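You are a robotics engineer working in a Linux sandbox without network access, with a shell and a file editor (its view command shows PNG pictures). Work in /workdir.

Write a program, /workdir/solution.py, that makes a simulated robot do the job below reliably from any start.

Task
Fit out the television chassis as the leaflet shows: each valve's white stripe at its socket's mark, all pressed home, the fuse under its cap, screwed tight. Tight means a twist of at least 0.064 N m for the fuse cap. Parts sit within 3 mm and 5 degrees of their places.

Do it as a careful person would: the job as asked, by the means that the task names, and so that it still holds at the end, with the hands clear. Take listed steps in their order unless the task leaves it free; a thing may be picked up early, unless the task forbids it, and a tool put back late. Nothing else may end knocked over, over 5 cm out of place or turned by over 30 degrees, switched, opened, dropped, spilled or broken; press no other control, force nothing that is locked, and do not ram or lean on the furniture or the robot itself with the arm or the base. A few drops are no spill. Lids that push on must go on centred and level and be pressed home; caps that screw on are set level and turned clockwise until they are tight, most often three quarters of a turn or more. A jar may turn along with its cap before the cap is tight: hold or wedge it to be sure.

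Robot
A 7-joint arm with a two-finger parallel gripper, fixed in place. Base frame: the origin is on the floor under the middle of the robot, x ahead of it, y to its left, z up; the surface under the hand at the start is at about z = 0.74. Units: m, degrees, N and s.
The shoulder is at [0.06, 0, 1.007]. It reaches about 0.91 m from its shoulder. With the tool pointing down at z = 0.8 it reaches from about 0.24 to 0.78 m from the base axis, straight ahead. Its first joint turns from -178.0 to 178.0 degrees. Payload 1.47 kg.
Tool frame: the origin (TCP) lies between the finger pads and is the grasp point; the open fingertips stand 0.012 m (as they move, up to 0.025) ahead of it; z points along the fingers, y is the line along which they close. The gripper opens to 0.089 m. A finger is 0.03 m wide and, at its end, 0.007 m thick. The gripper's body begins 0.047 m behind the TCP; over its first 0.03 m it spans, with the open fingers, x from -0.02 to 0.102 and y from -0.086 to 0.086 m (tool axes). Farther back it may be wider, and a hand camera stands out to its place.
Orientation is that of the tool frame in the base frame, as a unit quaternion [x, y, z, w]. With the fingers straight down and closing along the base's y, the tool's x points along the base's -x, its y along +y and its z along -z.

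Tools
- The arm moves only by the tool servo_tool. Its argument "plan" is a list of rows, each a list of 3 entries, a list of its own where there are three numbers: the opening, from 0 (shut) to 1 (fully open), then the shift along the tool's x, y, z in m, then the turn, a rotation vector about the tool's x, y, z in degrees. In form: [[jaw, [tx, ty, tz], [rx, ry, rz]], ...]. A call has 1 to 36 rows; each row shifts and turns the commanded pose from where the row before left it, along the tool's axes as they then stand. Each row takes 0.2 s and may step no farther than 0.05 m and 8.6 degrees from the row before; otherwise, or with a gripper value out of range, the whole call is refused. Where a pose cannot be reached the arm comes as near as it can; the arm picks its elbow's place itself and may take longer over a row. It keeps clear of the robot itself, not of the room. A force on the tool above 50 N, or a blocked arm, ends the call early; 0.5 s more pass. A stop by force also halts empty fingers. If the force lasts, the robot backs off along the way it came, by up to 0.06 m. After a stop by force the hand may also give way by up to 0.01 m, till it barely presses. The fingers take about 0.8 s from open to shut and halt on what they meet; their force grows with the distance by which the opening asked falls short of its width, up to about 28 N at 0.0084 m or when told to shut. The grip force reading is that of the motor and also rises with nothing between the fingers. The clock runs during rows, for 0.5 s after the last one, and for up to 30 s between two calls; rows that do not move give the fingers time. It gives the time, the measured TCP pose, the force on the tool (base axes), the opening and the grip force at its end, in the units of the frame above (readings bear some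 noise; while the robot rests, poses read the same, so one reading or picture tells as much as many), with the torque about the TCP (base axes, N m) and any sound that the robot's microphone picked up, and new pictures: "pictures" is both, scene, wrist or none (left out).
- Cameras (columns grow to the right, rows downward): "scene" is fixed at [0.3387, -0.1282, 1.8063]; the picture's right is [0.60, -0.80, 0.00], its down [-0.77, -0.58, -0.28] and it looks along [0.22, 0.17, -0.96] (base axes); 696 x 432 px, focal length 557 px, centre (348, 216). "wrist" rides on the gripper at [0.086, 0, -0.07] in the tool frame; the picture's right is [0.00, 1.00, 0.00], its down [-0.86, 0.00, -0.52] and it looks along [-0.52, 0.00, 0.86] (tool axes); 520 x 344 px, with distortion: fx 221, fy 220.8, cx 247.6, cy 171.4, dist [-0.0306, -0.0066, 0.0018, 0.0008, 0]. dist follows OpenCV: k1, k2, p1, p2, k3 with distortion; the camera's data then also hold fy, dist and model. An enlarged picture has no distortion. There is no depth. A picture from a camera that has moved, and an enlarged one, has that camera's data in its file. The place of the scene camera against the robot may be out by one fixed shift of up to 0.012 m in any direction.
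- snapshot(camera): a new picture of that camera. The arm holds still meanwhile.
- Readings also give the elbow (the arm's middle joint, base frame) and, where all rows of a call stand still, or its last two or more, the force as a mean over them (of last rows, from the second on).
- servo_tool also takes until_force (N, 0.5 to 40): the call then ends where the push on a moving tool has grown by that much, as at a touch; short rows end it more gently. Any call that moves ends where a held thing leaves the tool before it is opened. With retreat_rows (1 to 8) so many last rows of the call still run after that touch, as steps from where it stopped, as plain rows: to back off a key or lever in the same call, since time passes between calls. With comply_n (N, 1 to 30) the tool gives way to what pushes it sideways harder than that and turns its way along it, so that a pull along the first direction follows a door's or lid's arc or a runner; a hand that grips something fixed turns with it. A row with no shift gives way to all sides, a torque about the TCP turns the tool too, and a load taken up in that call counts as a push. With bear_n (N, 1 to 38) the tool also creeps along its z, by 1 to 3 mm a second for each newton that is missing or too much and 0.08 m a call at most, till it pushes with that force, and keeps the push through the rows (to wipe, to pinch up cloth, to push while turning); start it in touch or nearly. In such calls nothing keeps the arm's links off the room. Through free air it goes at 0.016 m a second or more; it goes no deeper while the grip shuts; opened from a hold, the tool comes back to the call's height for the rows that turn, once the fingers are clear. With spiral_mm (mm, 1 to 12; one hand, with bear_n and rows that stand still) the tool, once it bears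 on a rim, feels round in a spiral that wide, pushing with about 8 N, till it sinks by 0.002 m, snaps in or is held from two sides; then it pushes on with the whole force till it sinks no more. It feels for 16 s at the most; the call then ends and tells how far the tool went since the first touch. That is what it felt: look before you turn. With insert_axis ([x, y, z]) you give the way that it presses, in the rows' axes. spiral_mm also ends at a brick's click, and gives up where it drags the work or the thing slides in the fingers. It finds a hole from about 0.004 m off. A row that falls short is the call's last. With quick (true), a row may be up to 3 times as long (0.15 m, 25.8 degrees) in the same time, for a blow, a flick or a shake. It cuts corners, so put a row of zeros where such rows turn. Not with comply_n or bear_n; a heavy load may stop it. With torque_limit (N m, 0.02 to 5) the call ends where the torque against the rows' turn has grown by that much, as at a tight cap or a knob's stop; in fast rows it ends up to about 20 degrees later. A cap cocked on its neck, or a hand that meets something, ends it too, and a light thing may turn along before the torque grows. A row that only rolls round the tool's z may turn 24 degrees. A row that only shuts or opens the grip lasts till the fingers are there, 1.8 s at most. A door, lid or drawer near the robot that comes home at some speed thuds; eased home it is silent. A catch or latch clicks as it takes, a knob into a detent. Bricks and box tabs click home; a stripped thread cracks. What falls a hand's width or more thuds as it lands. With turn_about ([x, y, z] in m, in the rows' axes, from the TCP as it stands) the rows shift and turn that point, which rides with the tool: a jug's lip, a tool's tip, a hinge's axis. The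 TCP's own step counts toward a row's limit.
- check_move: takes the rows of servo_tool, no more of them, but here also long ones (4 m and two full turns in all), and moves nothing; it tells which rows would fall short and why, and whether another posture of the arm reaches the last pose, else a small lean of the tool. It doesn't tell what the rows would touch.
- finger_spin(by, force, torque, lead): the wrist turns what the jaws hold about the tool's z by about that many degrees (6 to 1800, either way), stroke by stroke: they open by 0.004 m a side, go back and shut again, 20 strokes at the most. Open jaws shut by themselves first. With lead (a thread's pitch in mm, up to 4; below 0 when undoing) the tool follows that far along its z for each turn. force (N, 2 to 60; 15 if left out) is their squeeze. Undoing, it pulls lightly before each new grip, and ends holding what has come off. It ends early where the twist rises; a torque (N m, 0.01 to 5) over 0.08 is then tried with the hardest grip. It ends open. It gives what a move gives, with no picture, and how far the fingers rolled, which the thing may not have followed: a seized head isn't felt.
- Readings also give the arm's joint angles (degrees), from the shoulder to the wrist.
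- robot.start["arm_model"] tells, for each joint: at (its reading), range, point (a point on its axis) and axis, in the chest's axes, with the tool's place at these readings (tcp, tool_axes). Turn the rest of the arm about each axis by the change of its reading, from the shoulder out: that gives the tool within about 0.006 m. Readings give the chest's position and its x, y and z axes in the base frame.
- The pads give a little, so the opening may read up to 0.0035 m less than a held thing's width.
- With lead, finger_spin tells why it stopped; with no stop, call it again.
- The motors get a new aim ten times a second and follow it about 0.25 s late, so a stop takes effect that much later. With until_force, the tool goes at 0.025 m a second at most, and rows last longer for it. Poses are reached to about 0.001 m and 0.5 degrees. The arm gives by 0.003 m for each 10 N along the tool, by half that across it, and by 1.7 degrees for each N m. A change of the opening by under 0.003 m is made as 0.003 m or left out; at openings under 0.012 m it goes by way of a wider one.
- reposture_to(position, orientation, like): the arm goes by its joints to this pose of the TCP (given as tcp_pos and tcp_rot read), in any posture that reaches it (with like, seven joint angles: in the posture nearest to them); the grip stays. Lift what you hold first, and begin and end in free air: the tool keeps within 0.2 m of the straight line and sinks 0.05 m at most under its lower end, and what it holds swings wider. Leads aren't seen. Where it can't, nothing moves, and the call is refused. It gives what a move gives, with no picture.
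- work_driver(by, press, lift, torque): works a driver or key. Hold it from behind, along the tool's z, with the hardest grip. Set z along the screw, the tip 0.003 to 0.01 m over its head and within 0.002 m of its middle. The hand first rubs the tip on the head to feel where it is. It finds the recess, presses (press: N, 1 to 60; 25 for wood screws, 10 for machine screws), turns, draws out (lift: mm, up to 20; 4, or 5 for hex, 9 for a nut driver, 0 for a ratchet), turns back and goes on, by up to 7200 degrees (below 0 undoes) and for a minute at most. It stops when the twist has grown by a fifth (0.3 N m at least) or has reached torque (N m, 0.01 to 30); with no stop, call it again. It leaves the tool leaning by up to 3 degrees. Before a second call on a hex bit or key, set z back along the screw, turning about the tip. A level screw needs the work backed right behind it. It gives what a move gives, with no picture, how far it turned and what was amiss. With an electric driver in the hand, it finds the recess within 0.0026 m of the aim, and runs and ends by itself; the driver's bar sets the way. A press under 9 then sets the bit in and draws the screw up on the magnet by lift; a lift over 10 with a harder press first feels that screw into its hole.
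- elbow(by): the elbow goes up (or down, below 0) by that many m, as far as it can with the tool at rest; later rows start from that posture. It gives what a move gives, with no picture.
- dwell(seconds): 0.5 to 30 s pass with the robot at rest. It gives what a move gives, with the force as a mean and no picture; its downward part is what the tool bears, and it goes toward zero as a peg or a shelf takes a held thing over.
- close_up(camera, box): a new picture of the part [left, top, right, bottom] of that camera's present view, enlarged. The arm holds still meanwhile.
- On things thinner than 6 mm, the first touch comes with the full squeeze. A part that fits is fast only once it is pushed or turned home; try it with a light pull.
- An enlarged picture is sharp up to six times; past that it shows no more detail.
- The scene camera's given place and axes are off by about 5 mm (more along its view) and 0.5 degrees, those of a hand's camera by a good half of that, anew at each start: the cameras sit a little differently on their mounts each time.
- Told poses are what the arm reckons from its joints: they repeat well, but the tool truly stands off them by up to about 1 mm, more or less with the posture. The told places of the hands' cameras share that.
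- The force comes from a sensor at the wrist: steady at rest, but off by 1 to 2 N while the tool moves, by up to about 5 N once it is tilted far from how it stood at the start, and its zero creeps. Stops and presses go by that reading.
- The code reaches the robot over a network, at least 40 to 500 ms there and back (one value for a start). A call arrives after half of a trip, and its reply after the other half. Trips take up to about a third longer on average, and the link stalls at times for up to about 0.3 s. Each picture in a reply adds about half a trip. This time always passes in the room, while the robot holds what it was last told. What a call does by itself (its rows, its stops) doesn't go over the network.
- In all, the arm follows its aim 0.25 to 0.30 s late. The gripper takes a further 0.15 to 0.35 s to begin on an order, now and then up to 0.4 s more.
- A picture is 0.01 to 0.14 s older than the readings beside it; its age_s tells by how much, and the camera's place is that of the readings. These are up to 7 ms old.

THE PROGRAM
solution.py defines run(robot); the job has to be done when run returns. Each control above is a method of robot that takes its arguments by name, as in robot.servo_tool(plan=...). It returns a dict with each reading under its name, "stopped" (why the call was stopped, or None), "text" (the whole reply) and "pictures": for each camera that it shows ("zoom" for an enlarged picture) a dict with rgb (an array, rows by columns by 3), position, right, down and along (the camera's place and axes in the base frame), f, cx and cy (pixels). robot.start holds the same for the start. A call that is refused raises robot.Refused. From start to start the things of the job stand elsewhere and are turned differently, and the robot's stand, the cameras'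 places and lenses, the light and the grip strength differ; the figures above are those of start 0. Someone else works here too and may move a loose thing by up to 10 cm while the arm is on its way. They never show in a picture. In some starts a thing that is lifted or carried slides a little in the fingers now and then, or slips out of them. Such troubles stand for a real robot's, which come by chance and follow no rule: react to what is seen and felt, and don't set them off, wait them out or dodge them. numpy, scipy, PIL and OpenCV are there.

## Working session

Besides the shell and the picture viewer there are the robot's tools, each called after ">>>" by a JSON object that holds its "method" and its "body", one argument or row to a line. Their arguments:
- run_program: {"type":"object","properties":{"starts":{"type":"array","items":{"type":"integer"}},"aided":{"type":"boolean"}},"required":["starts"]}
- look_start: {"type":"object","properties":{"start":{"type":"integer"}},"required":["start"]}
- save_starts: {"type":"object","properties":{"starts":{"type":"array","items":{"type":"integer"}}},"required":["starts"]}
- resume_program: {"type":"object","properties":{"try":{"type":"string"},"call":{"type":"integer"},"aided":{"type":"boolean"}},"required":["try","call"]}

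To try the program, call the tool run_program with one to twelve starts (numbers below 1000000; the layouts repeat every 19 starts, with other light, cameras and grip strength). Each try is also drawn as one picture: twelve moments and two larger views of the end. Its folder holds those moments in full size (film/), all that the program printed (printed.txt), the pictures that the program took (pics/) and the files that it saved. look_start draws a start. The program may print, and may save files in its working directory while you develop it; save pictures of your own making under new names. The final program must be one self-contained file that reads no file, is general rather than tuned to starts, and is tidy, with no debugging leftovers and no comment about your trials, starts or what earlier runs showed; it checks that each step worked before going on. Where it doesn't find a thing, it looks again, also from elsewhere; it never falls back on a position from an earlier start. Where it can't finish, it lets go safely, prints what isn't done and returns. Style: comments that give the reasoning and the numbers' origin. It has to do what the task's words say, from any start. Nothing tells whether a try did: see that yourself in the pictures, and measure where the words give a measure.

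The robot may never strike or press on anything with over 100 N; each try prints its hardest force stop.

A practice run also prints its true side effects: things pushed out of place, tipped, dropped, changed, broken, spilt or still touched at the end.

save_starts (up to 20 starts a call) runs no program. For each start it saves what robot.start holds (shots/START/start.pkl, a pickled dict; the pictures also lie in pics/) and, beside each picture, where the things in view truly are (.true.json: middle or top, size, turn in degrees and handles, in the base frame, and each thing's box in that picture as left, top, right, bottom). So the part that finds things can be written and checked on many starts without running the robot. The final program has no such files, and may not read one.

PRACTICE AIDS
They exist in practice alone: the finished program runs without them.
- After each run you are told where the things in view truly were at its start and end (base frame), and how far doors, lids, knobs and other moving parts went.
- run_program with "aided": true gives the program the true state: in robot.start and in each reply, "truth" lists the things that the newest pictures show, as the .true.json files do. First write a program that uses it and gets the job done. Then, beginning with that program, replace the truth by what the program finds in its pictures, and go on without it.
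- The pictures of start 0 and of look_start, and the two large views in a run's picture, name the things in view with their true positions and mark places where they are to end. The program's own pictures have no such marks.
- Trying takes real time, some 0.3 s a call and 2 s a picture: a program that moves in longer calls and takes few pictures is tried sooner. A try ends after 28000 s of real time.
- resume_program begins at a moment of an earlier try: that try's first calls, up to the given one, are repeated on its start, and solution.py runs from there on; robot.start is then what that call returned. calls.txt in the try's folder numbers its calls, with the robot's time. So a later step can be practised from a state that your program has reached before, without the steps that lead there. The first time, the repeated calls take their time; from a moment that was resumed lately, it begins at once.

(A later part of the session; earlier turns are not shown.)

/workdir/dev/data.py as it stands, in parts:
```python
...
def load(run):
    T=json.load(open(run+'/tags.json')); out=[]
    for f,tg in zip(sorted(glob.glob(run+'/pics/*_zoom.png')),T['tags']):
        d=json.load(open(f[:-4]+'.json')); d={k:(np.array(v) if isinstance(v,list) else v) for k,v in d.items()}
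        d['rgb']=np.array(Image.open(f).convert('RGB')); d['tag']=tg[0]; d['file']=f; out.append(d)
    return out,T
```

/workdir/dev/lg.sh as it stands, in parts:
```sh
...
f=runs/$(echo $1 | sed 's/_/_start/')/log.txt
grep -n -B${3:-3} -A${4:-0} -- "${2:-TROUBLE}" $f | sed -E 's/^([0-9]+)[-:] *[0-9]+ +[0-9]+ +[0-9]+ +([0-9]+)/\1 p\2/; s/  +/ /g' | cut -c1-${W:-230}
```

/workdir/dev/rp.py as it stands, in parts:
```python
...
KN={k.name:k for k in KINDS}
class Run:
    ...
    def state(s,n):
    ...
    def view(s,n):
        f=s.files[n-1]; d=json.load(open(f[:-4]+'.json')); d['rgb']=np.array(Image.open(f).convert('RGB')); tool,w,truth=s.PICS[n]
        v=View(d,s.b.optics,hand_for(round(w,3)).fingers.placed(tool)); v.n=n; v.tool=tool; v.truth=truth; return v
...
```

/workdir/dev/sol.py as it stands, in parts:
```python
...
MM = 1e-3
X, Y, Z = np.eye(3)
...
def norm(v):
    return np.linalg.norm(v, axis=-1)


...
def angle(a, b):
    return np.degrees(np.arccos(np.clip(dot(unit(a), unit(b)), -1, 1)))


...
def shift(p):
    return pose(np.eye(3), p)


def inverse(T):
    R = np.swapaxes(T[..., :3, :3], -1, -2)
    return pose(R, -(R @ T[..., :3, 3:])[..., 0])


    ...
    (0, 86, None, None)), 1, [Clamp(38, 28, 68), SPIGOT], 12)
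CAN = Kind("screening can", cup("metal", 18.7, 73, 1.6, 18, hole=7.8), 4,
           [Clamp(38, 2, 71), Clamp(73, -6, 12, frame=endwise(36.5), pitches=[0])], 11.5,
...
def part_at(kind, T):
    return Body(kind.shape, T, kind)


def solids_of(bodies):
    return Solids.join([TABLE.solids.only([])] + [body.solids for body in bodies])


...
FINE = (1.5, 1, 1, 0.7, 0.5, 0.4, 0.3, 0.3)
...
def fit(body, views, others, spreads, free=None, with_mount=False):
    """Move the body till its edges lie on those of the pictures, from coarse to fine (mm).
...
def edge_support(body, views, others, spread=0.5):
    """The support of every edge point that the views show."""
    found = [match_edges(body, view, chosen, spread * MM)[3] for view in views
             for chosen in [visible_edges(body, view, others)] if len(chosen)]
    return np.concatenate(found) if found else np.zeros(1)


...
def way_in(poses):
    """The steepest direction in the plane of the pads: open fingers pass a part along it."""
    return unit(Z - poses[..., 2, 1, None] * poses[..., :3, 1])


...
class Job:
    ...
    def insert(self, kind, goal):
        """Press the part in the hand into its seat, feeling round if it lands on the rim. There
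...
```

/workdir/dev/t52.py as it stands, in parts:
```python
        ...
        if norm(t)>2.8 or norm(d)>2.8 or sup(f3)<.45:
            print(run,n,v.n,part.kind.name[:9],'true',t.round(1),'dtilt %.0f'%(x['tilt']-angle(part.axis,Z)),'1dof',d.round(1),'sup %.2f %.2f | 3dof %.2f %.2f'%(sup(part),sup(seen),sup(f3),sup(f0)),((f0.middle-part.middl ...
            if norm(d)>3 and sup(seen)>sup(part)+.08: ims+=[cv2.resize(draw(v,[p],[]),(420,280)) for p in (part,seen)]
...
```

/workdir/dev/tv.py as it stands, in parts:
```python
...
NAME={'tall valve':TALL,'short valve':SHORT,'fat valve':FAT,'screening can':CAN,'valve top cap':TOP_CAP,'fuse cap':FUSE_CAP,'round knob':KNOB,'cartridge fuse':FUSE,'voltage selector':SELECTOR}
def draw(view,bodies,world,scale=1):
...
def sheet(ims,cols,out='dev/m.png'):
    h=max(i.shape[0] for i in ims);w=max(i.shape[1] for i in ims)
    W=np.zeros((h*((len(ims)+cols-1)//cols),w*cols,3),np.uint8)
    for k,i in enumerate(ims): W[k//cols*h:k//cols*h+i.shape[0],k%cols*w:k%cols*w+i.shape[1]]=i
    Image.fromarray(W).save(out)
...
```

```bash
cd /workdir; n=$(grep -n "swung round" runs/022_start5/log.txt | head -1 | cut -d: -f1); sed -n "$((n-12)),$((n+62))p" runs/022_start5/log.txt | sed -E 's/^ *[0-9]+ +[0-9]+ +[0-9]+ +([0-9]+)/p\1/; s/  +/ /g; s/screening //g' | cut -c1-200
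```

```text
p240 plan s130 can(332.7,-331.2,775.9|t0 a44 r0.48) -> chassis 1 t0 [564. 0. 784.9] w38 cost 0.88 pitch 0 tilt 0/0 roll 0 [-50 8 0 137 0 33 -4] [ 0 15 0 118 0 45 -44] 0.5s
p242 picked s131 w 38.8 corr [0. 0. 0.]
p243 slid s132 False can(564.1,0.2,911.7|t0 a135 r0.00) T[-0.1 -0.2 0.3] t0 y96.0
p244 chassis s133 [ 0. -0.6 0. ] [566.1 78.4 784.4] -0.13
p245 slid s134 False can(564.3,-0.5,836.2|t0 a135 r0.00) T[0.7 0.5 0.8] t0 y96.0
p245 ! servo_tool snap None [2.4, 0.0, 16.7]
p245 press 11.6:-0 10.4:-0 9.2:-0 8.0:-0 5.9:-0 4.9:-0 3.8:-0 1.7:-0 0.8:-0 0.1:2 -0.0:7 0.2:9 0.2:12 0.1:14 -0.0:15 -1.2:16 -1.3:5 -1.3:3 -1.3:-1 lat 2.6 off [ 0.3 -0.6]
p248 chassis s136 [-0.3 -0.1 0. ] [565.9 78.3 784.4] -0.02
p248 seat s135 0.5 0.0 0.3 0.0 can(563.5,-0.4,821.4|t0 a-6 r0.48) T[ 0.5 -0.6 -0.4] t0 y96.0
p251 recognise s137 3 can(701.2,57.9,766.1|t90 a101 r0.82) => can(700.9,57.2,766.1|t90 a101 r0.81) T[ 0.1 -0.2 0.9] t90 y129.0
p251 plan s138 can(700.9,57.2,766.1|t90 a101 r0.81) -> table None t90 [313.3 296.8 758.1] w38 cost 4.48 pitch 90 tilt 10/0 roll 10 [ 5 56 0 60 -1 73 -95] [ 50 11 0 139 0 29 -9] 4.5s
p253 picked s139 w 38.8 corr [0. 0. 0.]
p254 TROUBLE s141 the can has swung round in the fingers 
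p254 ! servo_tool None stopped in row 5: the force on the tool changed by as much as was asked; the commanded pose now lies on the row's line, as far along as the tool got [-0.3, -0.4, 0.7]
p254 approach off [1.4 0.4 3.8] [ 0.2 0. -0.1]
p257 recognise s142 3 can(702.4,57.5,782.6|t90 a101 r0.81) => can(687.2,50.3,766.0|t90 a102 r0.80) T[ 0.8 -0.3 2. ] t90 y-168.0
p260 recognise s143 3 can(687.2,50.3,766.0|t90 a102 r0.80) => can(687.3,50.8,766.0|t90 a102 r0.82) T[ 0.7 -0.8 2. ] t90 y-168.0
p260 plan s144 NONE can(687.3,50.8,766.0|t90 a102 r0.82) 2.1s
p263 recognise s145 3 can(711.4,-80.4,766.1|t90 a94 r0.76) => can(711.2,-80.7,766.1|t90 a94 r0.76) T[ 0.8 -0.3 0.9] t90 y125.0
p263 plan s146 can(711.2,-80.7,766.1|t90 a94 r0.76) -> table None t0 [ 361.5 -301.5 739.4] w38 cost 3.41 pitch 45 tilt 47/45 roll 15 [ 8 65 0 53 -44 82 102] [-45 46 0 82 0 95 0] 0.3s
p265 picked s147 w 38.8 corr [0. 0. 0.]
p266 slid s148 False can(361.9,-301.1,796.9|t0 a-61 r0.00) T[ 1.1 -0.9 -0.9] t0 y-60.0
p267 slid s149 False can(361.0,-301.3,779.7|t0 a-61 r0.00) T[ 1. -0.7 -0.7] t0 y-60.0
p267 press 2.8:0 1.5:0 1.3:5 2.5:0 lat 1.4 off [0.6 0.1]
p270 recognise s150 3 can(361.5,-301.5,775.9|t0 a-61 r0.76) => can(362.8,-301.5,775.9|t0 a-61 r0.47) T[ 0.2 -0.5 0.1] t0 y-60.0
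p270 plan s151 can(362.8,-301.5,775.9|t0 a-61 r0.47) -> chassis 2 t0 [563.9 67.3 784.9] w38 cost 0.88 pitch 0 tilt 0/0 roll 0 [-44 8 0 137 0 33 0] [ 7 16 0 117 0 46 7] 0.4s
p272 picked s152 w 38.8 corr [0. 0. 0.]
p273 slid s153 False can(564.1,65.4,910.8|t0 a-15 r0.00) T[ 0.9 -0.4 1.2] t0 y-14.0
p274 chassis s154 [-0.2 0.3 0. ] [565.7 78.6 784.4] -0.02
p275 slid s155 False can(564.1,68.4,835.9|t0 a-15 r0.00) T[ 0.9 -0.4 1.1] t0 y-14.0
p275 ! servo_tool snap None [2.6, -0.4, 16.2]
p275 press 11.3:-0 10.2:-0 8.8:-0 7.5:-0 5.5:-0 4.6:-0 3.6:-0 2.2:-0 0.3:-0 -0.4:1 -0.5:4 -0.5:6 -0.6:8 -0.6:11 -0.7:14 -0.8:17 -1.8:16 -1.8:6 -1.8:2 lat 3.0 off [ 0.4 -0.4]
p278 chassis s157 [0.2 0.1 0. ] [565.8 78.8 784.4] -0.09
p278 seat s156 0.1 -0.2 0.4 0.0 can(563.7,67.7,821.2|t0 a1 r0.47) T[ 0.3 -0.7 -0.2] t0 y-14.0
p281 recognise s158 3 can(687.3,50.8,766.0|t90 a102 r0.82) => can(687.3,50.8,766.0|t90 a102 r0.84) T[ 0.7 -0.8 2. ] t90 y-168.0
p281 plan s159 NONE can(687.3,50.8,766.0|t90 a102 r0.84) 2.1s
p281 plan s160 NONE can(687.3,50.8,766.0|t90 a102 r0.84) 2.5s
p281 plan s161 NONE can(687.3,50.8,766.0|t90 a102 r0.84) 2.6s
p281 plan s162 NONE can(687.3,50.8,766.0|t90 a102 r0.84) 2.0s
p281 shove can(687.3,50.8,766.0|t90 a102 r0.84) None
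p284 recognise s163 3 can(687.3,50.8,766.0|t90 a102 r0.84) => can(687.5,50.3,766.0|t90 a102 r0.69) T[ 0.5 -0.3 2. ] t90 y-168.0
p284 plan s164 NONE can(687.5,50.3,766.0|t90 a102 r0.69) 2.4s
p284 plan s165 NONE can(687.5,50.3,766.0|t90 a102 r0.69) 2.9s
p284 plan s166 NONE can(687.5,50.3,766.0|t90 a102 r0.69) 2.6s
p284 plan s167 NONE can(687.5,50.3,766.0|t90 a102 r0.69) 2.9s
p284 shove can(687.5,50.3,766.0|t90 a102 r0.69) None
p287 recognise s168 3 can(687.5,50.3,766.0|t90 a102 r0.69) => can(687.3,51.0,766.0|t90 a102 r0.60) T[ 0.7 -1. 2. ] t90 y-168.0
p287 plan s169 NONE can(687.3,51.0,766.0|t90 a102 r0.60) 2.0s
p287 plan s170 NONE can(687.3,51.0,766.0|t90 a102 r0.60) 2.0s
p287 plan s171 NONE can(687.3,51.0,766.0|t90 a102 r0.60) 1.9s
p287 plan s172 NONE can(687.3,51.0,766.0|t90 a102 r0.60) 2.0s
p287 shove can(687.3,51.0,766.0|t90 a102 r0.60) None
p290 recognise s173 3 can(687.3,51.0,766.0|t90 a102 r0.60) => can(687.0,51.2,766.1|t90 a102 r0.50) T[ 1. -1.2 1.9] t90 y-168.0
p290 plan s174 NONE can(687.0,51.2,766.1|t90 a102 r0.50) 1.9s
p290 plan s175 NONE can(687.0,51.2,766.1|t90 a102 r0.50) 1.9s
p290 plan s176 NONE can(687.0,51.2,766.1|t90 a102 r0.50) 1.9s
p290 plan s177 NONE can(687.0,51.2,766.1|t90 a102 r0.50) 2.0s
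p290 shove can(687.0,51.2,766.1|t90 a102 r0.50) None
p293 recognise s178 3 can(687.0,51.2,766.1|t90 a102 r0.50) => None 
p298 collect s179
p301 recognise s180 3 can(687.4,50.0,768.3|t89 a-78 r0.42) => None 
p304 recognise s181 3 can(689.8,38.9,768.7|t89 a-78 r0.29) => can(683.4,68.8,767.2|t93 a102 r0.47) T[ 4.6 -18.8 0.8] t90 y-168.0
p307 recognise s182 3 can(683.4,68.8,767.2|t93 a102 r0.47) => None 
p307 collected; missing ['can']
p307 TROUBLE s183 the can has gone 
p312 collect s184
p315 recognise s185 3 can(687.5,49.8,767.9|t88 a-78 r0.42) => None 
p318 recognise s186 3 can(687.5,49.6,768.0|t87 a-78 r0.42) => None 
p318 collected; missing ['can']
p339 collect s187
p342 recognise s188 3 can(692.0,29.2,768.8|t90 a-78 r0.45) => can(691.1,33.2,768.3|t94 a-78 r0.47) T[-3.1 16.8 -0.3] t90 y-168.0
p342 collected; missing []
p345 recognise s189 3 can(691.1,33.2,768.3|t94 a-78 r0.47) => None 
p350 collect s190
p353 recognise s191 3 can(687.3,50.4,768.2|t91 a102 r0.45) => None 
```

```bash
cd /workdir; cat src/40_bench.py
```

```text
# ---------------------------------------------------------------------------------------------
# The model of the bench, and how its things are found in pictures
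# ---------------------------------------------------------------------------------------------

SIZE_CLASSES = (FAT, TALL, SHORT, CAN), (SELECTOR, KNOB, FUSE_CAP), (TOP_CAP,), (FUSE,)


def rest_turns(kind):
    """Orientations that a loose part may have: on either end, lying, or propped up."""
    turns = [np.eye(3), turn(Y, 180)]
    for tilt, step in ((90, 15), (28, 45), (62, 45)):
        turns += [turn(Z, a) @ turn(Y, tilt) for a in range(0, 360, step)]
    if kind is SELECTOR:  # the only part that is not round
        turns += [turn(Z, a) for a in range(20, 180, 20)]
        turns += [turn(Z, a) @ turn(Y, 180) for a in range(20, 180, 20)]
        turns += [turn(Z, a) @ turn(X, 90) for a in range(0, 360, 20)]
    return np.array(turns)


def lowest(kind, R):
    """How far the part reaches below its middle in the orientations R."""
    solids = kind.shape.solids
    up = R[..., 2, None, :]
    lean = np.hypot(up[..., 0], up[..., 1])
    across = np.where(solids.round, solids.half[:, 0] * lean,
                      dot(np.abs(up[..., :2]), solids.half[:, :2]))
    along = dot(up, kind.middle - solids.poses[:, :3, 3]) + np.abs(up[..., 2]) * solids.half[:, 2]
    return (across + along).max(-1)


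def overlap(a, b):
    """Whether two parts claim the same room: the core of one lies inside the other."""
    def inside(one, other):
        core = np.linspace(one.kind.bottom + 4 * MM, one.kind.top - 4 * MM, 9)[:, None] * Z
        return other.solids.distances(apply(one.T, core)).min() < -1.5 * MM
    return norm(a.middle - b.middle) < a.kind.size + b.kind.size and (inside(a, b) or inside(b, a))


class Guesses:
    """Poses that a part of one kind might have, scored by colour alone."""

    def __init__(self, kind, poses, views):
        scores = colour_match(kind.shape, poses, views)
        self.kind, self.poses, self.scores = kind, poses[scores > 0.3], scores[scores > 0.3]
        self.middles = apply(self.poses, kind.middle)[:, 0]

    def promise(self):
        return max(self.scores.max(initial=0) - 0.3, 0) * self.kind.size

    def score_near(self, place, views):
        near = (norm(self.middles - place) < 0.1) & (self.scores > 0)
        self.scores[near] = colour_match(self.kind.shape, self.poses[near], views)

    def take(self, place, count):
        """The best few guesses near a place that are unlike each other; they are struck off."""
        for _ in range(count):
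            scores = self.scores * (norm(self.middles - place) < 0.025)
            if scores.max(initial=0) <= 0.3:
                return
            best = self.poses[scores.argmax()]
            alike = norm(self.middles - self.middles[scores.argmax()]) < 0.3 * self.kind.size + 2 * MM
            self.scores[alike & (np.abs(self.poses[:, :3, 2] @ best[:3, 2]) > 0.85)] = 0
            yield part_at(self.kind, best)


class Bench:
    """Where everything is believed to be."""

    def __init__(self):
        self.optics = Optics()
        self.chassis = self.table = self.mat = self.rack = self.block = self.leaflet = None
        self.parts = []
        self.bare = np.zeros((0, 3))
        self.doubted = []  # places where a part was seen but could not be had

    @property
    def fixtures(self):
        things = self.table, self.mat, self.rack, self.block, self.chassis, self.leaflet
        return [thing for thing in things if thing]

    def solids(self, *without):
        return solids_of(body for body in self.fixtures + self.parts if body not in without)

    def clutter(self, *without):
        """Outlines of the things whose colours could be taken for a part's."""
        return [*self.chassis.solids.outlines()[1:], apply(self.leaflet.T, LEAFLET_CORNERS),
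                *solids_of(part for part in self.parts if part not in without).outlines()]

    def seat_pose(self, kind, number):
        return self.chassis.T @ shift(np.array(SEATS[kind][number]) * MM)

    def seat_under(self, part):
        """The number of the seat in or on which a part stands, or None."""
        for number in range(part.kind.count):
            off = part.T[:3, 3] - self.seat_pose(part.kind, number)[:3, 3]
            if norm(off[:2]) < 6 * MM and -5 * MM < off[2] < part.kind.mouth + 5 * MM:
                return number if angle(part.axis, Z) < 20 else None
        return None

    def floor(self, points, inset=0.0):
        """The height of what a thing would rest on at these points; holes go down to the mat."""
        holes = np.r_[apply(self.rack.T, RACK_HOLES * MM), apply(self.block.T, FUSE_HOLES * MM)]
        low = self.mat.solids.top(points, self.table.T[2, 3], inset)
        high = solids_of([self.rack, self.block, self.chassis]).only([0, 1, 2]).top(points, low, inset)
        return np.where(norm((points[:, None] - holes)[..., :2]).min(1) < 0.012, low, high)

    def move_chassis(self, T):
        """Give the chassis a new pose; what is seated on it goes along."""
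        for part in self.parts:
            if part.seat is not None:
                part.T = T @ inverse(self.chassis.T) @ part.T
        self.chassis.T = T

    def spot_chassis(self, view, heights):
        """The chassis's pose from one picture, or None. Every red spot is tried as the red
        socket at every turn; colours count against the grey between the sockets."""
        hues = view.hues()
        paint = CHASSIS.paint[CHASSIS.paint[:, 5] > 0.9]
        colours = paint[:, 7].astype(int)
        plain = colours == COLOUR_NAMES.index("chassis")
        rows = [[row[0] for row in COLOURS].index(COLOUR_NAMES[number]) for number in colours]
        mean, spread = self.optics.colours[rows].transpose(1, 0, 2)
        red = cv2.blur(hues[..., 0] + hues[..., 1], (3, 3))
        rows, columns = np.nonzero(red > max(np.median(red) + 0.4, red.max() - 0.6))
        pixels = 2 * np.c_[columns, rows][::len(rows) // 150 + 1] + 0.5
        socket = np.array(SEATS[FAT][0]) * MM
        turns = turn(Z, np.arange(0, 360, 2.0))
        best, best_score = None, 0.45
        for height, pixel in itertools.product(heights, pixels):
            poses = pose(turns, view.on_plane(pixel[None], height + socket[2])) @ shift(-socket)
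            seen = hues[view.cells(apply(poses, paint[:, :3]))]
            off = (seen - seen[:, plain].mean(1, keepdims=True) - mean) / spread
            scores = (1 / (1 + dot(off, off) / 12)) @ (paint[:, 6] / paint[:, 6].sum())
            if scores.max() > best_score:
                best, best_score = poses[scores.argmax()], scores.max()
        return best

    def calibrate(self, views):
        """Fit the chassis and the camera's mount together, then take the grey's hue.
        Returns the mean support of the chassis's edges."""
        nothing = solids_of([])
        fit(self.chassis, views, nothing, (8, 6, 6), LEVEL)
        fit(self.chassis, views, nothing, (6, 5) + COARSE + 2 * FINE, LEVEL, with_mount=True)
        plain = CHASSIS.paint[CHASSIS.paint[:, 7] == COLOUR_NAMES.index("chassis"), :3]
        self.optics.grey += median_hue(views, apply(self.chassis.T, plain))
        self.optics.grounds["chassis"] = [self.chassis]
        top = self.chassis.T[2, 3] - CHASSIS_HEIGHT - MAT_HEIGHT
        self.table = Body(TABLE, shift([0.6, 0, top]))
        return edge_support(self.chassis, views, nothing).mean()

    def area(self, step, centre=None, radius=None):
        """A grid of table points: round a place, or all that lie near enough to the chassis."""
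        if centre is None:
            centre, half = self.chassis.middle + 0.035 * X, np.array([0.33, 0.62])
        else:
            half = np.array([radius, radius])
        xy = centre[:2] + grid(*(np.arange(-h, h, step) for h in half))
        return np.c_[xy, np.full(len(xy), self.table.T[2, 3])]

    def find_outline(self, image, points, half):
        """The pose of the rectangle with the highest values of a map just inside its outline
        and the lowest just outside; x points away from the robot."""
        image = image.reshape(len(np.unique(points[:, 0])), -1).astype(np.float32)
        step = norm(points[1] - points[0])
        reach = int(norm(half) / step) + 4
        offsets = grid(*[np.arange(-reach, reach + 1) * step] * 2)
        best, best_score = None, -np.inf
        for yaw in azimuth(self.chassis.T[:3, 0]) + np.arange(-45, 45, 1.5):
            outside = (np.abs(offsets @ turn(Z, yaw)[:2, :2]) - half).max(1)
            kernel = -np.sign(outside) * (np.abs(outside) < 0.01)
            kernel = (kernel / (kernel > 0).sum()).reshape(2 * reach + 1, -1)
            scores = cv2.filter2D(image, -1, kernel, borderType=cv2.BORDER_REPLICATE)
            if scores.max() > best_score:
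                best, best_score = pose(turn(Z, yaw), points[scores.argmax()]), scores.max()
        return best

    def find_fixture(self, shape, views):
        """The mat, rack, block or leaflet, or None."""
        half, slope = shape.solids.half[0, :2], np.eye(4)
        if shape is LEAFLET:  # sought by its lowest strip: what hides the table behind the mat
            points = self.area(4 * MM) + 4 * MM * Z
            image = 1 - mosaic(views, points, ["table"], unseen=1)
            image[apply(inverse(self.mat.T), points)[:, 0] < MAT.solids.half[0, 0] + 0.01] = 0
            half, slope = np.array([0.02, half[1]]), pose(turn(Y, -LEAFLET_SLOPE), -0.02 * X)
        elif shape is MAT:
            points = self.area(4 * MM) + MAT_HEIGHT * Z
            image = mosaic(views, points, ["mat", "wood"])
        else:
            points = self.area(4 * MM) + (MAT_HEIGHT + WOOD_HEIGHT) * Z
            image = mosaic(views, points, ["wood"])
            if shape is BLOCK:
                image[self.rack.solids.distances(points)[0] < 0.02] = 0
        T = self.find_outline(image, points, half)
        # Things that lie against its ends can mislead the map, so its edges decide lengthwise.
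        slides = np.arange(-0.21, 0.21, 0.006) if shape is LEAFLET else [0]
        body = max((Body(shape, T @ slope @ shift(slide * Y)) for slide in slides),
                   key=lambda body: (edge_support(body, views, self.solids(), 4) - 0.3).sum())
        fit(body, views, self.solids(), (8, 6) + COARSE, FLAT)
        return body if edge_support(body, views, self.solids(), 1.5).mean() > 0.35 else None

    def find_fixtures(self, views):
        """Fill in the fixtures that are still missing; True if all are then known."""
        if not self.mat:  # most of the area is bare table, so the median hue is the table's
            self.optics.colours[0, 0, :2] = median_hue(views, self.area(0.02))
        self.mat = self.mat or self.find_fixture(MAT, views)
        self.rack = self.rack or self.find_fixture(RACK, views)
        self.block = self.block or self.rack and self.find_fixture(BLOCK, views)
        self.leaflet = self.leaflet or self.mat and self.find_fixture(LEAFLET, views)
        if len(self.fixtures) < 6:
            return False
        self.optics.grounds.update(mat=[self.mat], wood=[self.rack, self.block])
        for view in views:
            view.shares = None
        return True

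    def find_bare_ground(self, views):
        """Places round which, for 4 cm, the views show nothing but level table or mat."""
        places = self.area(0.03)
        places = places[places[:, 0] > self.chassis.middle[0] - 0.25]  # not by the table's edge
        patches = (places[:, None] + grid(*[np.linspace(-0.04, 0.04, 5)] * 2, [0])).reshape(-1, 3)
        patches[:, 2] = self.mat.solids.top(patches, patches[:, 2])
        bare = mosaic(views, patches, ["table", "mat"]).reshape(len(places), -1).min(1) > 0.4
        heights = patches[:, 2].reshape(len(places), -1)
        places[:, 2] = heights[:, 0]
        self.bare = places[bare & (np.ptp(heights, axis=1) < MM)]

    def guesses(self, kind, views, centre, radius):
        """Poses in which a part could rest, at all places that show one of its colours."""
        places = self.area(np.clip(kind.width / 6, 2 * MM, 5 * MM), centre, radius)
        places = places[sum(view.shows(places + 0.02 * Z, 15) for view in views) >= 2]
        ground = self.mat.solids.top(places, places[:, 2])
        raised = solids_of([self.rack, self.block, self.chassis]).only([0, 1, 2]).top(places, ground)
        places = np.r_[np.c_[places[:, :2], ground], np.c_[places[:, :2], raised][raised > ground]]
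        turns = rest_turns(kind)
        drops = np.round(lowest(kind, turns) / (4 * MM)) * 4 * MM
        colours = {COLOUR_NAMES[int(number)] for number in kind.shape.paint[:, 7]}
        poses = [shift(apply(self.block.T, FUSE_HOLES * MM))[:2 * (kind is FUSE)]]
        for drop in np.unique(drops):
            middles = places + drop * Z
            middles = middles[mosaic(views, middles, colours) > 0.5]
            if len(middles):
                middles = middles[self.solids().distances(middles).min(0) > 2.5 * MM]
                some = turns[drops == drop, None]
                middles = middles + (lowest(kind, some) - drop)[..., None] * Z
                poses.append((pose(some, middles) @ shift(-kind.middle)).reshape(-1, 4, 4))
        poses = np.concatenate(poses)
        if kind in VALVES:  # upright in the rack, a valve has its spigot down a hole
            poses = poses[(poses[:, 2, 2] < 0.99) | (poses[:, 2, 3] < self.rack.T[2, 3] + 5 * MM)]
        if centre is not None:  # a part that was lost on its way in may stand in its seat
            taken = [part.seat for part in self.parts if part.kind is kind]
            for seat in (self.seat_pose(kind, k) for k in range(kind.count) if k not in taken):
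                if norm((seat[:3, 3] - centre)[:2]) < radius:
                    poses = np.r_[poses, shift(np.outer([0, 0.7], kind.mouth * Z)) @ seat]
        return poses

    def rate(self, part, views, others):
        """How well a part explains the pictures, from 0 to 1: edges and colours both count.
        Pictures in which it has no edge to show say nothing."""
        edges = edge_support(part, views, others)
        return np.sqrt(edges.sum() / (len(edges) + 10)
                       * colour_match(part.shape, part.T[None], views)[0])

    def settle_ends(self, part, views, others, spreads, free=None):
        """Fit a part both ways round; return the better fit and by how much it is better."""
        both = [fit(one, views, others, spreads, free) for one in (part.flipped(), part)]
        if part.kind.ring:
            votes = [(edge_support(Body(part.kind.ring, one.T), views, others) - 0.38).sum()
                     for one in both]
        else:
            votes = [100 * self.rate(one, views, others) for one in both]
        return both[int(votes[1] >= votes[0])], abs(votes[1] - votes[0])

    def refine(self, part, views):
        """A guess, fitted to the sharpest pictures of it and rated."""
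        near = sorted((view for view in views if view.shows(part.middle, 15)),
                      key=lambda view: norm(view.eye - part.middle) / view.f)[:6]
        others = self.solids().near(part.middle[None], 0.25)
        if len(near) < 2:
            part.rating = 0
            return part
        free = LEVEL if abs(part.axis[2]) > 0.9999 else None  # what stands, stays upright
        fit(part, near, others, (4, 3, 2, 1.5) if part.kind.size > 0.02 else (2, 2, 1.5, 1), free)
        if self.rate(part, near, others) > 0.3:
            part, _ = self.settle_ends(part, near, others, COARSE[4:], free)
        doubts = sum(norm(place - part.middle) < 0.015 for place in self.doubted)
        part.rating = self.rate(part, near, others) * self.rests(part) * 0.85 ** doubts
        return part

    def rests(self, part):
        """Whether a pose is possible: in a free seat, or else touching something, and neither
        in the table nor in another part. The limits allow for a rough fit."""
        clashes = [other.kind for other in self.parts if overlap(part, other)]
        if self.seat_under(part) is not None:
            return part.kind not in clashes
        bottom = part.middle[2] - lowest(part.kind, part.T[:3, :3])
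        raised = solids_of([self.mat, self.rack, self.block, self.chassis])
        floor = raised.top(part.middle + grid(*[(-0.01, 0.01)] * 2, [0]), self.table.T[2, 3])
        return self.table.T[2, 3] - 4 * MM < bottom < floor.max() + 0.012 and not clashes

    def missing(self, kind):
        return kind.count - sum(part.kind is kind for part in self.parts)

    def might_be_new(self, lead):
        rivals = next(kinds for kinds in SIZE_CLASSES if lead.kind in kinds)
        return any(map(self.missing, rivals)) and not any(overlap(lead, part) for part in self.parts)

    def find_parts(self, views, centre=None, radius=None, hint=None):
        """Search the views for missing parts, everywhere or round a place. Returns leads: the
        fits that were not good enough, best first, which may be worth a closer look.

        Large kinds come first and what is found no longer counts, so that a piece of a large
        part is not taken for a small one. At each place, kinds of like size compete, and so
        does the hint, a part as it was last seen; smaller kinds than its own are left out.
        Any bright edge looks like a fuse from afar, so without a hint it is only a lead.
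        """
        def merit(part):
            return (part.rating - 0.35) * part.kind.size ** 0.5

        leads = []
        for kinds in SIZE_CLASSES:
            for view in views:
                view.ignore(self.clutter())
            pools = [Guesses(kind, self.guesses(kind, views, centre, radius), views)
                     for kind in kinds if self.missing(kind)]
            hints = [hint] if hint and hint.kind in kinds else []
            patience = 12 if centre is None else 2
            while pools and patience:
                lead = max(pools, key=Guesses.promise)
                if not hints and not lead.promise():
                    break
                place = hint.middle if hints else lead.middles[lead.scores.argmax()]
                tried, hints = hints + [part for pool in pools for part in pool.take(place, 3)], []
                part = max((self.refine(part, views) for part in tried), key=merit)
                if part.rating < 0.45 or part.kind is FUSE and not hint:
                    leads.append(part)
                    patience -= 1
                    continue
                self.parts.append(part)
                for view in views:
                    view.ignore(self.clutter())
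                pools = [pool for pool in pools if self.missing(pool.kind)]
                for pool in pools:
                    pool.score_near(part.middle, views)
            if hint and hint.kind in kinds:
                break
        return sorted((part for part in leads if part.rating > 0.2), key=merit, reverse=True)

    def polish(self, part, views):
        """Fit a part finely. Pictures tell heights and small tilts worst, so what nearly stands
        or lies flat is taken to do so, and what nearly touches the ground is put on it."""
        def align(axis, direction):
            part.T = nudge(part.T, 0, rotation_vector(swing(axis, direction)), part.middle)

        kind, others = part.kind, self.solids(part).near(part.middle[None], 0.25)
        fit(part, views, others, FINE)
        if kind is FUSE and part.axis[2] < 0:  # its ends are alike
            part.T = part.flipped().T
        if abs(part.axis[2]) < 1.5 * MM / kind.size:
            align(part.axis, part.axis * [1, 1, 0])
        for axis in part.T[:3, :3].T[2 * (kind is not SELECTOR):]:
            if abs(axis[2]) > np.cos(np.radians(8)):
                align(axis, axis[2] * Z)
        fit(part, views, others, FINE[3:], LEVEL)
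        skin = part.solids.skin(4 * MM)
        gap = (skin[:, 2] - self.floor(skin, 3 * MM)).min()
        if abs(gap) < 5 * MM and self.seat_under(part) is None:
            part.T = shift(-gap * Z) @ part.T
            fit(part, views, others, FINE[1:], FLAT)

    def recognise(self, part, views):
        """Replace a part by what close views show at its place. Returns the part of its kind
        that is there, or None. Loose neighbours that the views show are refitted too."""
        if part in self.parts:
            self.parts.remove(part)
        place, known = part.middle, list(self.parts)
        self.find_parts(views, place, part.kind.size + 0.01, part)
        for other in self.parts:
            if other.seat is None and sum(view.shows(other.middle, 30) for view in views) > 1:
                self.polish(other, views)
        found = [other for other in self.parts if other not in known and other.kind is part.kind]
        return min(found, key=lambda other: norm(other.middle - place), default=None)
```

```bash
cd /workdir; cat > dev/t53.py <<'E'
# in-hand looks with the reference picture: truth against expectation, and what the fits say
import sys; sys.path.insert(0,'dev')
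from rp import *
ims=[]; rows=[]
for run in sys.argv[1:]:
    R=Run(run)
    for n,st in enumerate(R.S):
        if st['tag']=='pick': b,part=R.state(n); lifted=part.T@st['grip']; refpic=st['pics']+2
        if st['tag']!='slid': continue
        b,part=R.state(n); v=R.view(st['pics']+1); views=[v]; nothing=solids_of([]); axes=v.tool[:3,:3]; kind=part.kind
        c=[x for x in v.truth if NAME.get(x['name']) is kind]
        x=min(c,key=lambda x:norm(part.middle-x['centre'])) if c else None
        t=(np.array(x['centre'])-part.middle)*1e3@axes if x else np.full(3,np.nan)
        sup=lambda p: edge_support(p,views,nothing).mean()
        before=part_at(kind,v.tool@st['seems'])
        if len(edge_support(before,views,nothing))<20: continue
        ups=way_in(v.tool),axes@(way_in(lifted)@lifted[:3,:3])
        now=max((fit(part_at(kind,shift(-s*MM*up)@before.T),views,nothing,FINE,[np.r_[up,0,0,0]]) for s in (0,3,6,9) for up in ups),key=sup)
        bp=np.r_[np.c_[axes.T[::2],np.zeros((2,3))],[np.r_[0,0,0,axes[:,1]]]]
        f3=fit(part_at(kind,now.T),views,nothing,FINE,bp)
        d=(now.middle-before.middle)*1e3@axes
        slid=sup(now)>=sup(before)+.15 and norm(d)>=2
        rv=R.view(refpic); ref=part_at(kind,rv.tool@st['seems']); rs=edge_support(ref,[rv],nothing).mean()
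        if norm(t)>2.8 or slid or sup(f3)<.36:
            print(run,n,v.n,kind.name[:9],'true',t.round(1),'dtilt %.0f'%((x['tilt']-angle(part.axis,Z)) if x else -99),'SLID' if slid else '',d.round(1),'ref %.2f sup %.2f %.2f | 3dof %.2f'%(rs,sup(before),sup(now),sup(f3)),len(edge_support(before,views,nothing)),flush=True)
            if sup(f3)<.3 or (slid and norm(t-d)>2.5): ims+=[cv2.resize(draw(vv,[p],[]),(420,280)) for vv,p in ((rv,ref),(v,before))]
if ims: sheet(ims[:16],4)
E
python3 dev/t53.py 021_0 021_1 021_2 021_3 021_13 022_4 022_5 022_6 022_7 022_8
```

```text
021_0 123 235 screening true [ 0.9 -0.6  1. ] dtilt -0 SLID [-2.1  0.   2.1] ref 0.81 sup 0.47 0.70 | 3dof 0.75 60
021_0 124 236 screening true [ 2.6 -0.1 -1.8] dtilt -0  [-0.3  0.  -0.3] ref 0.48 sup 0.63 0.70 | 3dof 0.73 60
021_0 179 312 voltage s true [-0.3  0.2 -0.1] dtilt 1 SLID [ 2.8  0.  -1.6] ref 0.87 sup 0.64 0.83 | 3dof 0.83 22
021_0 180 313 voltage s true [-3.1  0.5  1.6] dtilt 1  [0.  0.  0.1] ref 0.77 sup 0.80 0.81 | 3dof 0.83 22
021_1 120 228 screening true [-0.7  0.3 -0.1] dtilt 2 SLID [-2.2  0.  -2.2] ref 0.76 sup 0.34 0.55 | 3dof 0.68 60
021_1 125 235 screening true [0.8 0.  3.1] dtilt -0 SLID [0.  0.  3.5] ref 0.63 sup 0.31 0.68 | 3dof 0.69 106
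021_1 151 271 voltage s true [-1.2  0.3  1.6] dtilt 1 SLID [-3.  -0.   1.3] ref 0.89 sup 0.22 0.70 | 3dof 0.67 47
021_1 170 297 fuse cap true [-1.4 -0.7  0. ] dtilt 1 SLID [ 1.9  0.  -0.5] ref 0.79 sup 0.58 0.75 | 3dof 0.76 62
021_1 171 298 fuse cap true [-3.5 -0.7  0.5] dtilt 1  [0.  0.  0.1] ref 0.48 sup 0.67 0.68 | 3dof 0.70 62
021_2 73 160 short val true [0.8 0.4 1.5] dtilt 2 SLID [ 0.7 -0.   2.1] ref 0.63 sup 0.30 0.51 | 3dof 0.56 61
021_2 167 289 voltage s true [-0.4 -0.1  0.9] dtilt -0  [ 0.6 -0.   2.4] ref 0.51 sup 0.13 0.17 | 3dof 0.18 52
021_2 174 297 voltage s true [-1.  -0.3  0.7] dtilt 1  [ 1.3 -0.   4.9] ref 0.50 sup 0.05 0.19 | 3dof 0.21 52
021_3 92 191 short val true [-2.8 -0.4  1.8] dtilt 7  [-4.   0.   2.9] ref 0.73 sup 0.45 0.56 | 3dof 0.66 61
021_3 93 192 short val true [-3.  -0.4  1.9] dtilt 7  [-0.9  0.  -1.6] ref 0.73 sup 0.45 0.57 | 3dof 0.67 61
021_3 123 236 screening true [-0.3  0.2  0.9] dtilt -0 SLID [-1.8 -0.   1. ] ref 0.73 sup 0.58 0.80 | 3dof 0.82 60
021_3 136 254 screening true [ 0.4  0.3 -0.2] dtilt -0 SLID [ 0.7 -0.   2.7] ref 0.69 sup 0.32 0.67 | 3dof 0.73 112
021_3 137 255 screening true [ 0.4 -0.4 -3.3] dtilt -0  [-0.1 -0.  -0.4] ref 0.23 sup 0.72 0.75 | 3dof 0.83 110
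021_3 154 279 screening true [ 0.4  0.4 -0.6] dtilt -0 SLID [ 1.  -0.   1.8] ref 0.77 sup 0.32 0.74 | 3dof 0.79 89
021_3 185 322 voltage s true [-2.5  0.2  3.1] dtilt 2 SLID [-3.   0.   1.2] ref 0.77 sup 0.36 0.88 | 3dof 0.86 50
021_13 37 112 tall valv true [1.8 0.1 0.6] dtilt 2 SLID [1.3 0.  2.4] ref 0.78 sup 0.37 0.54 | 3dof 0.56 47
021_13 56 138 fat valve true [ 0.4  0.4 -0. ] dtilt -0 SLID [ 2.1  0.  -1.2] ref 0.62 sup 0.43 0.62 | 3dof 0.62 40
021_13 140 257 screening true [ 0.2 -0.4 -0.4] dtilt -0 SLID [-2.8  0.   2.8] ref 0.69 sup 0.49 0.68 | 3dof 0.81 61
021_13 141 258 screening true [ 3.3  0.1 -3.6] dtilt -0  [ 0.5  0.  -0.5] ref 0.36 sup 0.64 0.70 | 3dof 0.77 61
022_4 152 280 screening true [ 0.5 -0.3 -2.9] dtilt -0  [ 0.  -0.  -1.7] ref 0.73 sup 0.46 0.63 | 3dof 0.65 114
022_4 180 344 voltage s true [-0.9 -0.6  0.8] dtilt -1 SLID [ 1.2 -0.   1.7] ref 0.27 sup 0.36 0.52 | 3dof 0.52 34
022_4 219 398 knob true [-0.7  0.5 -1.8] dtilt 3 SLID [ 0.4 -0.  -2.7] ref 0.63 sup 0.27 0.49 | 3dof 0.53 81
022_5 127 236 screening true [-1.5  0.6 -0.7] dtilt -0 SLID [ 1.8  0.  -1.1] ref 0.70 sup 0.43 0.62 | 3dof 0.59 86
022_5 128 237 screening true [-3.   0.4  0.4] dtilt -0  [0.1 0.  0.2] ref 0.54 sup 0.65 0.66 | 3dof 0.74 87
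022_5 140 254 screening true [2.1 0.2 8.4] dtilt 13  [-0.  -0.   3.7] ref 0.60 sup 0.22 0.29 | 3dof 0.30 104
022_6 94 197 short val true [1.9 0.7 0.7] dtilt 2 SLID [ 2.9  0.  -1.7] ref 0.69 sup 0.57 0.82 | 3dof 0.66 36
022_6 95 198 short val true [-1.4  1.1  2.3] dtilt 2  [-0.2  0.  -0.2] ref 0.59 sup 0.74 0.79 | 3dof 0.79 38
022_7 190 323 fuse cap true [-1.2  0.4 -2.6] dtilt 3  [-0.5  0.   0.1] ref 0.74 sup 0.69 0.73 | 3dof 0.80 62
022_8 95 191 short val true [-0.4 -0.9  0. ] dtilt 2 SLID [ 2.7  0.  -1.6] ref 0.84 sup 0.55 0.71 | 3dof 0.77 31
022_8 96 192 short val true [-3.2 -0.9  1.7] dtilt 2  [ 0.1 -0.   0.1] ref 0.74 sup 0.64 0.67 | 3dof 0.59 31
022_8 170 290 voltage s true [ 0.4 -0.7  1. ] dtilt -0  [ 0.3 -0.   1.2] ref 0.56 sup 0.11 0.16 | 3dof 0.21 52
```

```bash
cd /workdir; cat > dev/t54.py <<'E'
# collect in-hand cases into a pickle: reference view, current view, planned pose, true offset
import sys; sys.path.insert(0,'dev')
from rp import *
import os
cases=pickle.load(open('dev/inhand.pkl','rb')) if os.path.exists('dev/inhand.pkl') else {}
for run in sys.argv[1:]:
    R=Run(run)
    for n,st in enumerate(R.S):
        if st['tag']=='pick': b,part=R.state(n); lifted=part.T@st['grip']; refpic=st['pics']+2; grip=st['grip']; pickn=n
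        if st['tag']!='slid' or 'seems' not in st: continue
        kind=KN[st['part'][0]]; tool,w,truth=R.PICS[st['pics']+1]; part=part_at(kind,tool@inverse(grip))
        c=[x for x in truth if NAME.get(x['name']) is kind]
        x=min(c,key=lambda x:norm(part.middle-x['centre'])) if c else None
        if x is None: continue
        t=(np.array(x['centre'])-part.middle)*1e3@tool[:3,:3]
        dt=x['tilt']-angle(part.axis,Z)
        cases[run,n]=dict(pick=pickn,ref=refpic,pic=st['pics']+1,t=t,dt=dt,grip=grip,lifted=lifted,kind=kind.name)
        if norm(t)>2.5 or abs(dt)>4: print(run,n,kind.name[:9],t.round(1),'dt %.0f'%dt,'down now',(-Z@tool[:3,:3]).round(1),'lift',(-Z@lifted[:3,:3]).round(1))
pickle.dump(cases,open('dev/inhand.pkl','wb')); print(len(cases))
E
python3 dev/t54.py 021_0 021_1 021_2 021_3 021_13 022_4 022_5 022_6 022_7 022_8
```

```text
021_1 125 screening [0.8 0.  3.1] dt -0 down now [-0.  0.  1.] lift [-0.  0.  1.]
021_1 127 screening [0.4 0.1 3.2] dt -0 down now [-0.  0.  1.] lift [-0.  0.  1.]
021_3 31 tall valv [ 1.4 -0.4  2.3] dt 2 down now [0.9 0.  0.5] lift [-0.4 -0.   0.9]
021_3 66 top cap [-0.   0.2 -1.3] dt 6 down now [-1.  -0.   0.1] lift [ 0.1 -0.   1. ]
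021_3 68 top cap [ 0.1  0.  -1.4] dt 6 down now [-1.  -0.   0.1] lift [ 0.1 -0.   1. ]
021_3 92 short val [-2.8 -0.4  1.8] dt 7 down now [ 0.5 -0.   0.9] lift [-0.8 -0.3  0.6]
021_3 93 short val [-3.  -0.4  1.9] dt 7 down now [ 0.5 -0.   0.9] lift [-0.8 -0.3  0.6]
021_3 185 voltage s [-2.5  0.2  3.1] dt 2 down now [0.4 0.  0.9] lift [-0.9  0.   0.4]
021_3 187 voltage s [-2.6 -0.6  2.8] dt 2 down now [0.4 0.  0.9] lift [-0.9  0.   0.4]
022_4 152 screening [ 0.5 -0.3 -2.9] dt -0 down now [-0.  0.  1.] lift [-0.  -0.3  1. ]
022_4 221 knob [-0.2  0.6 -2.8] dt 3 down now [-0.5  0.   0.9] lift [-0.2  0.   1. ]
022_5 140 screening [2.1 0.2 8.4] dt 13 down now [-0. -0.  1.] lift [-0.   0.2  1. ]
022_6 174 voltage s [-0.7 -0.7  0.1] dt -6 down now [0.1 0.  1. ] lift [ 0.3 -0.   0.9]
022_6 175 voltage s [ 0.2  0.3 -0.1] dt -6 down now [0.1 0.  1. ] lift [ 0.3 -0.   0.9]
022_7 55 top cap [-0.5  0.5 -0.5] dt -6 down now [0.1 0.  1. ] lift [ 0.1 -0.   1. ]
022_7 56 top cap [-0.4 -0.4 -0.5] dt -6 down now [0.1 0.  1. ] lift [ 0.1 -0.   1. ]
022_7 190 fuse cap [-1.2  0.4 -2.6] dt 3 down now [-1.   0.   0.3] lift [0.3 0.  1. ]
022_7 191 fuse cap [-0.7  0.2 -2.6] dt 3 down now [-1.   0.   0.3] lift [0.3 0.  1. ]
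539
```

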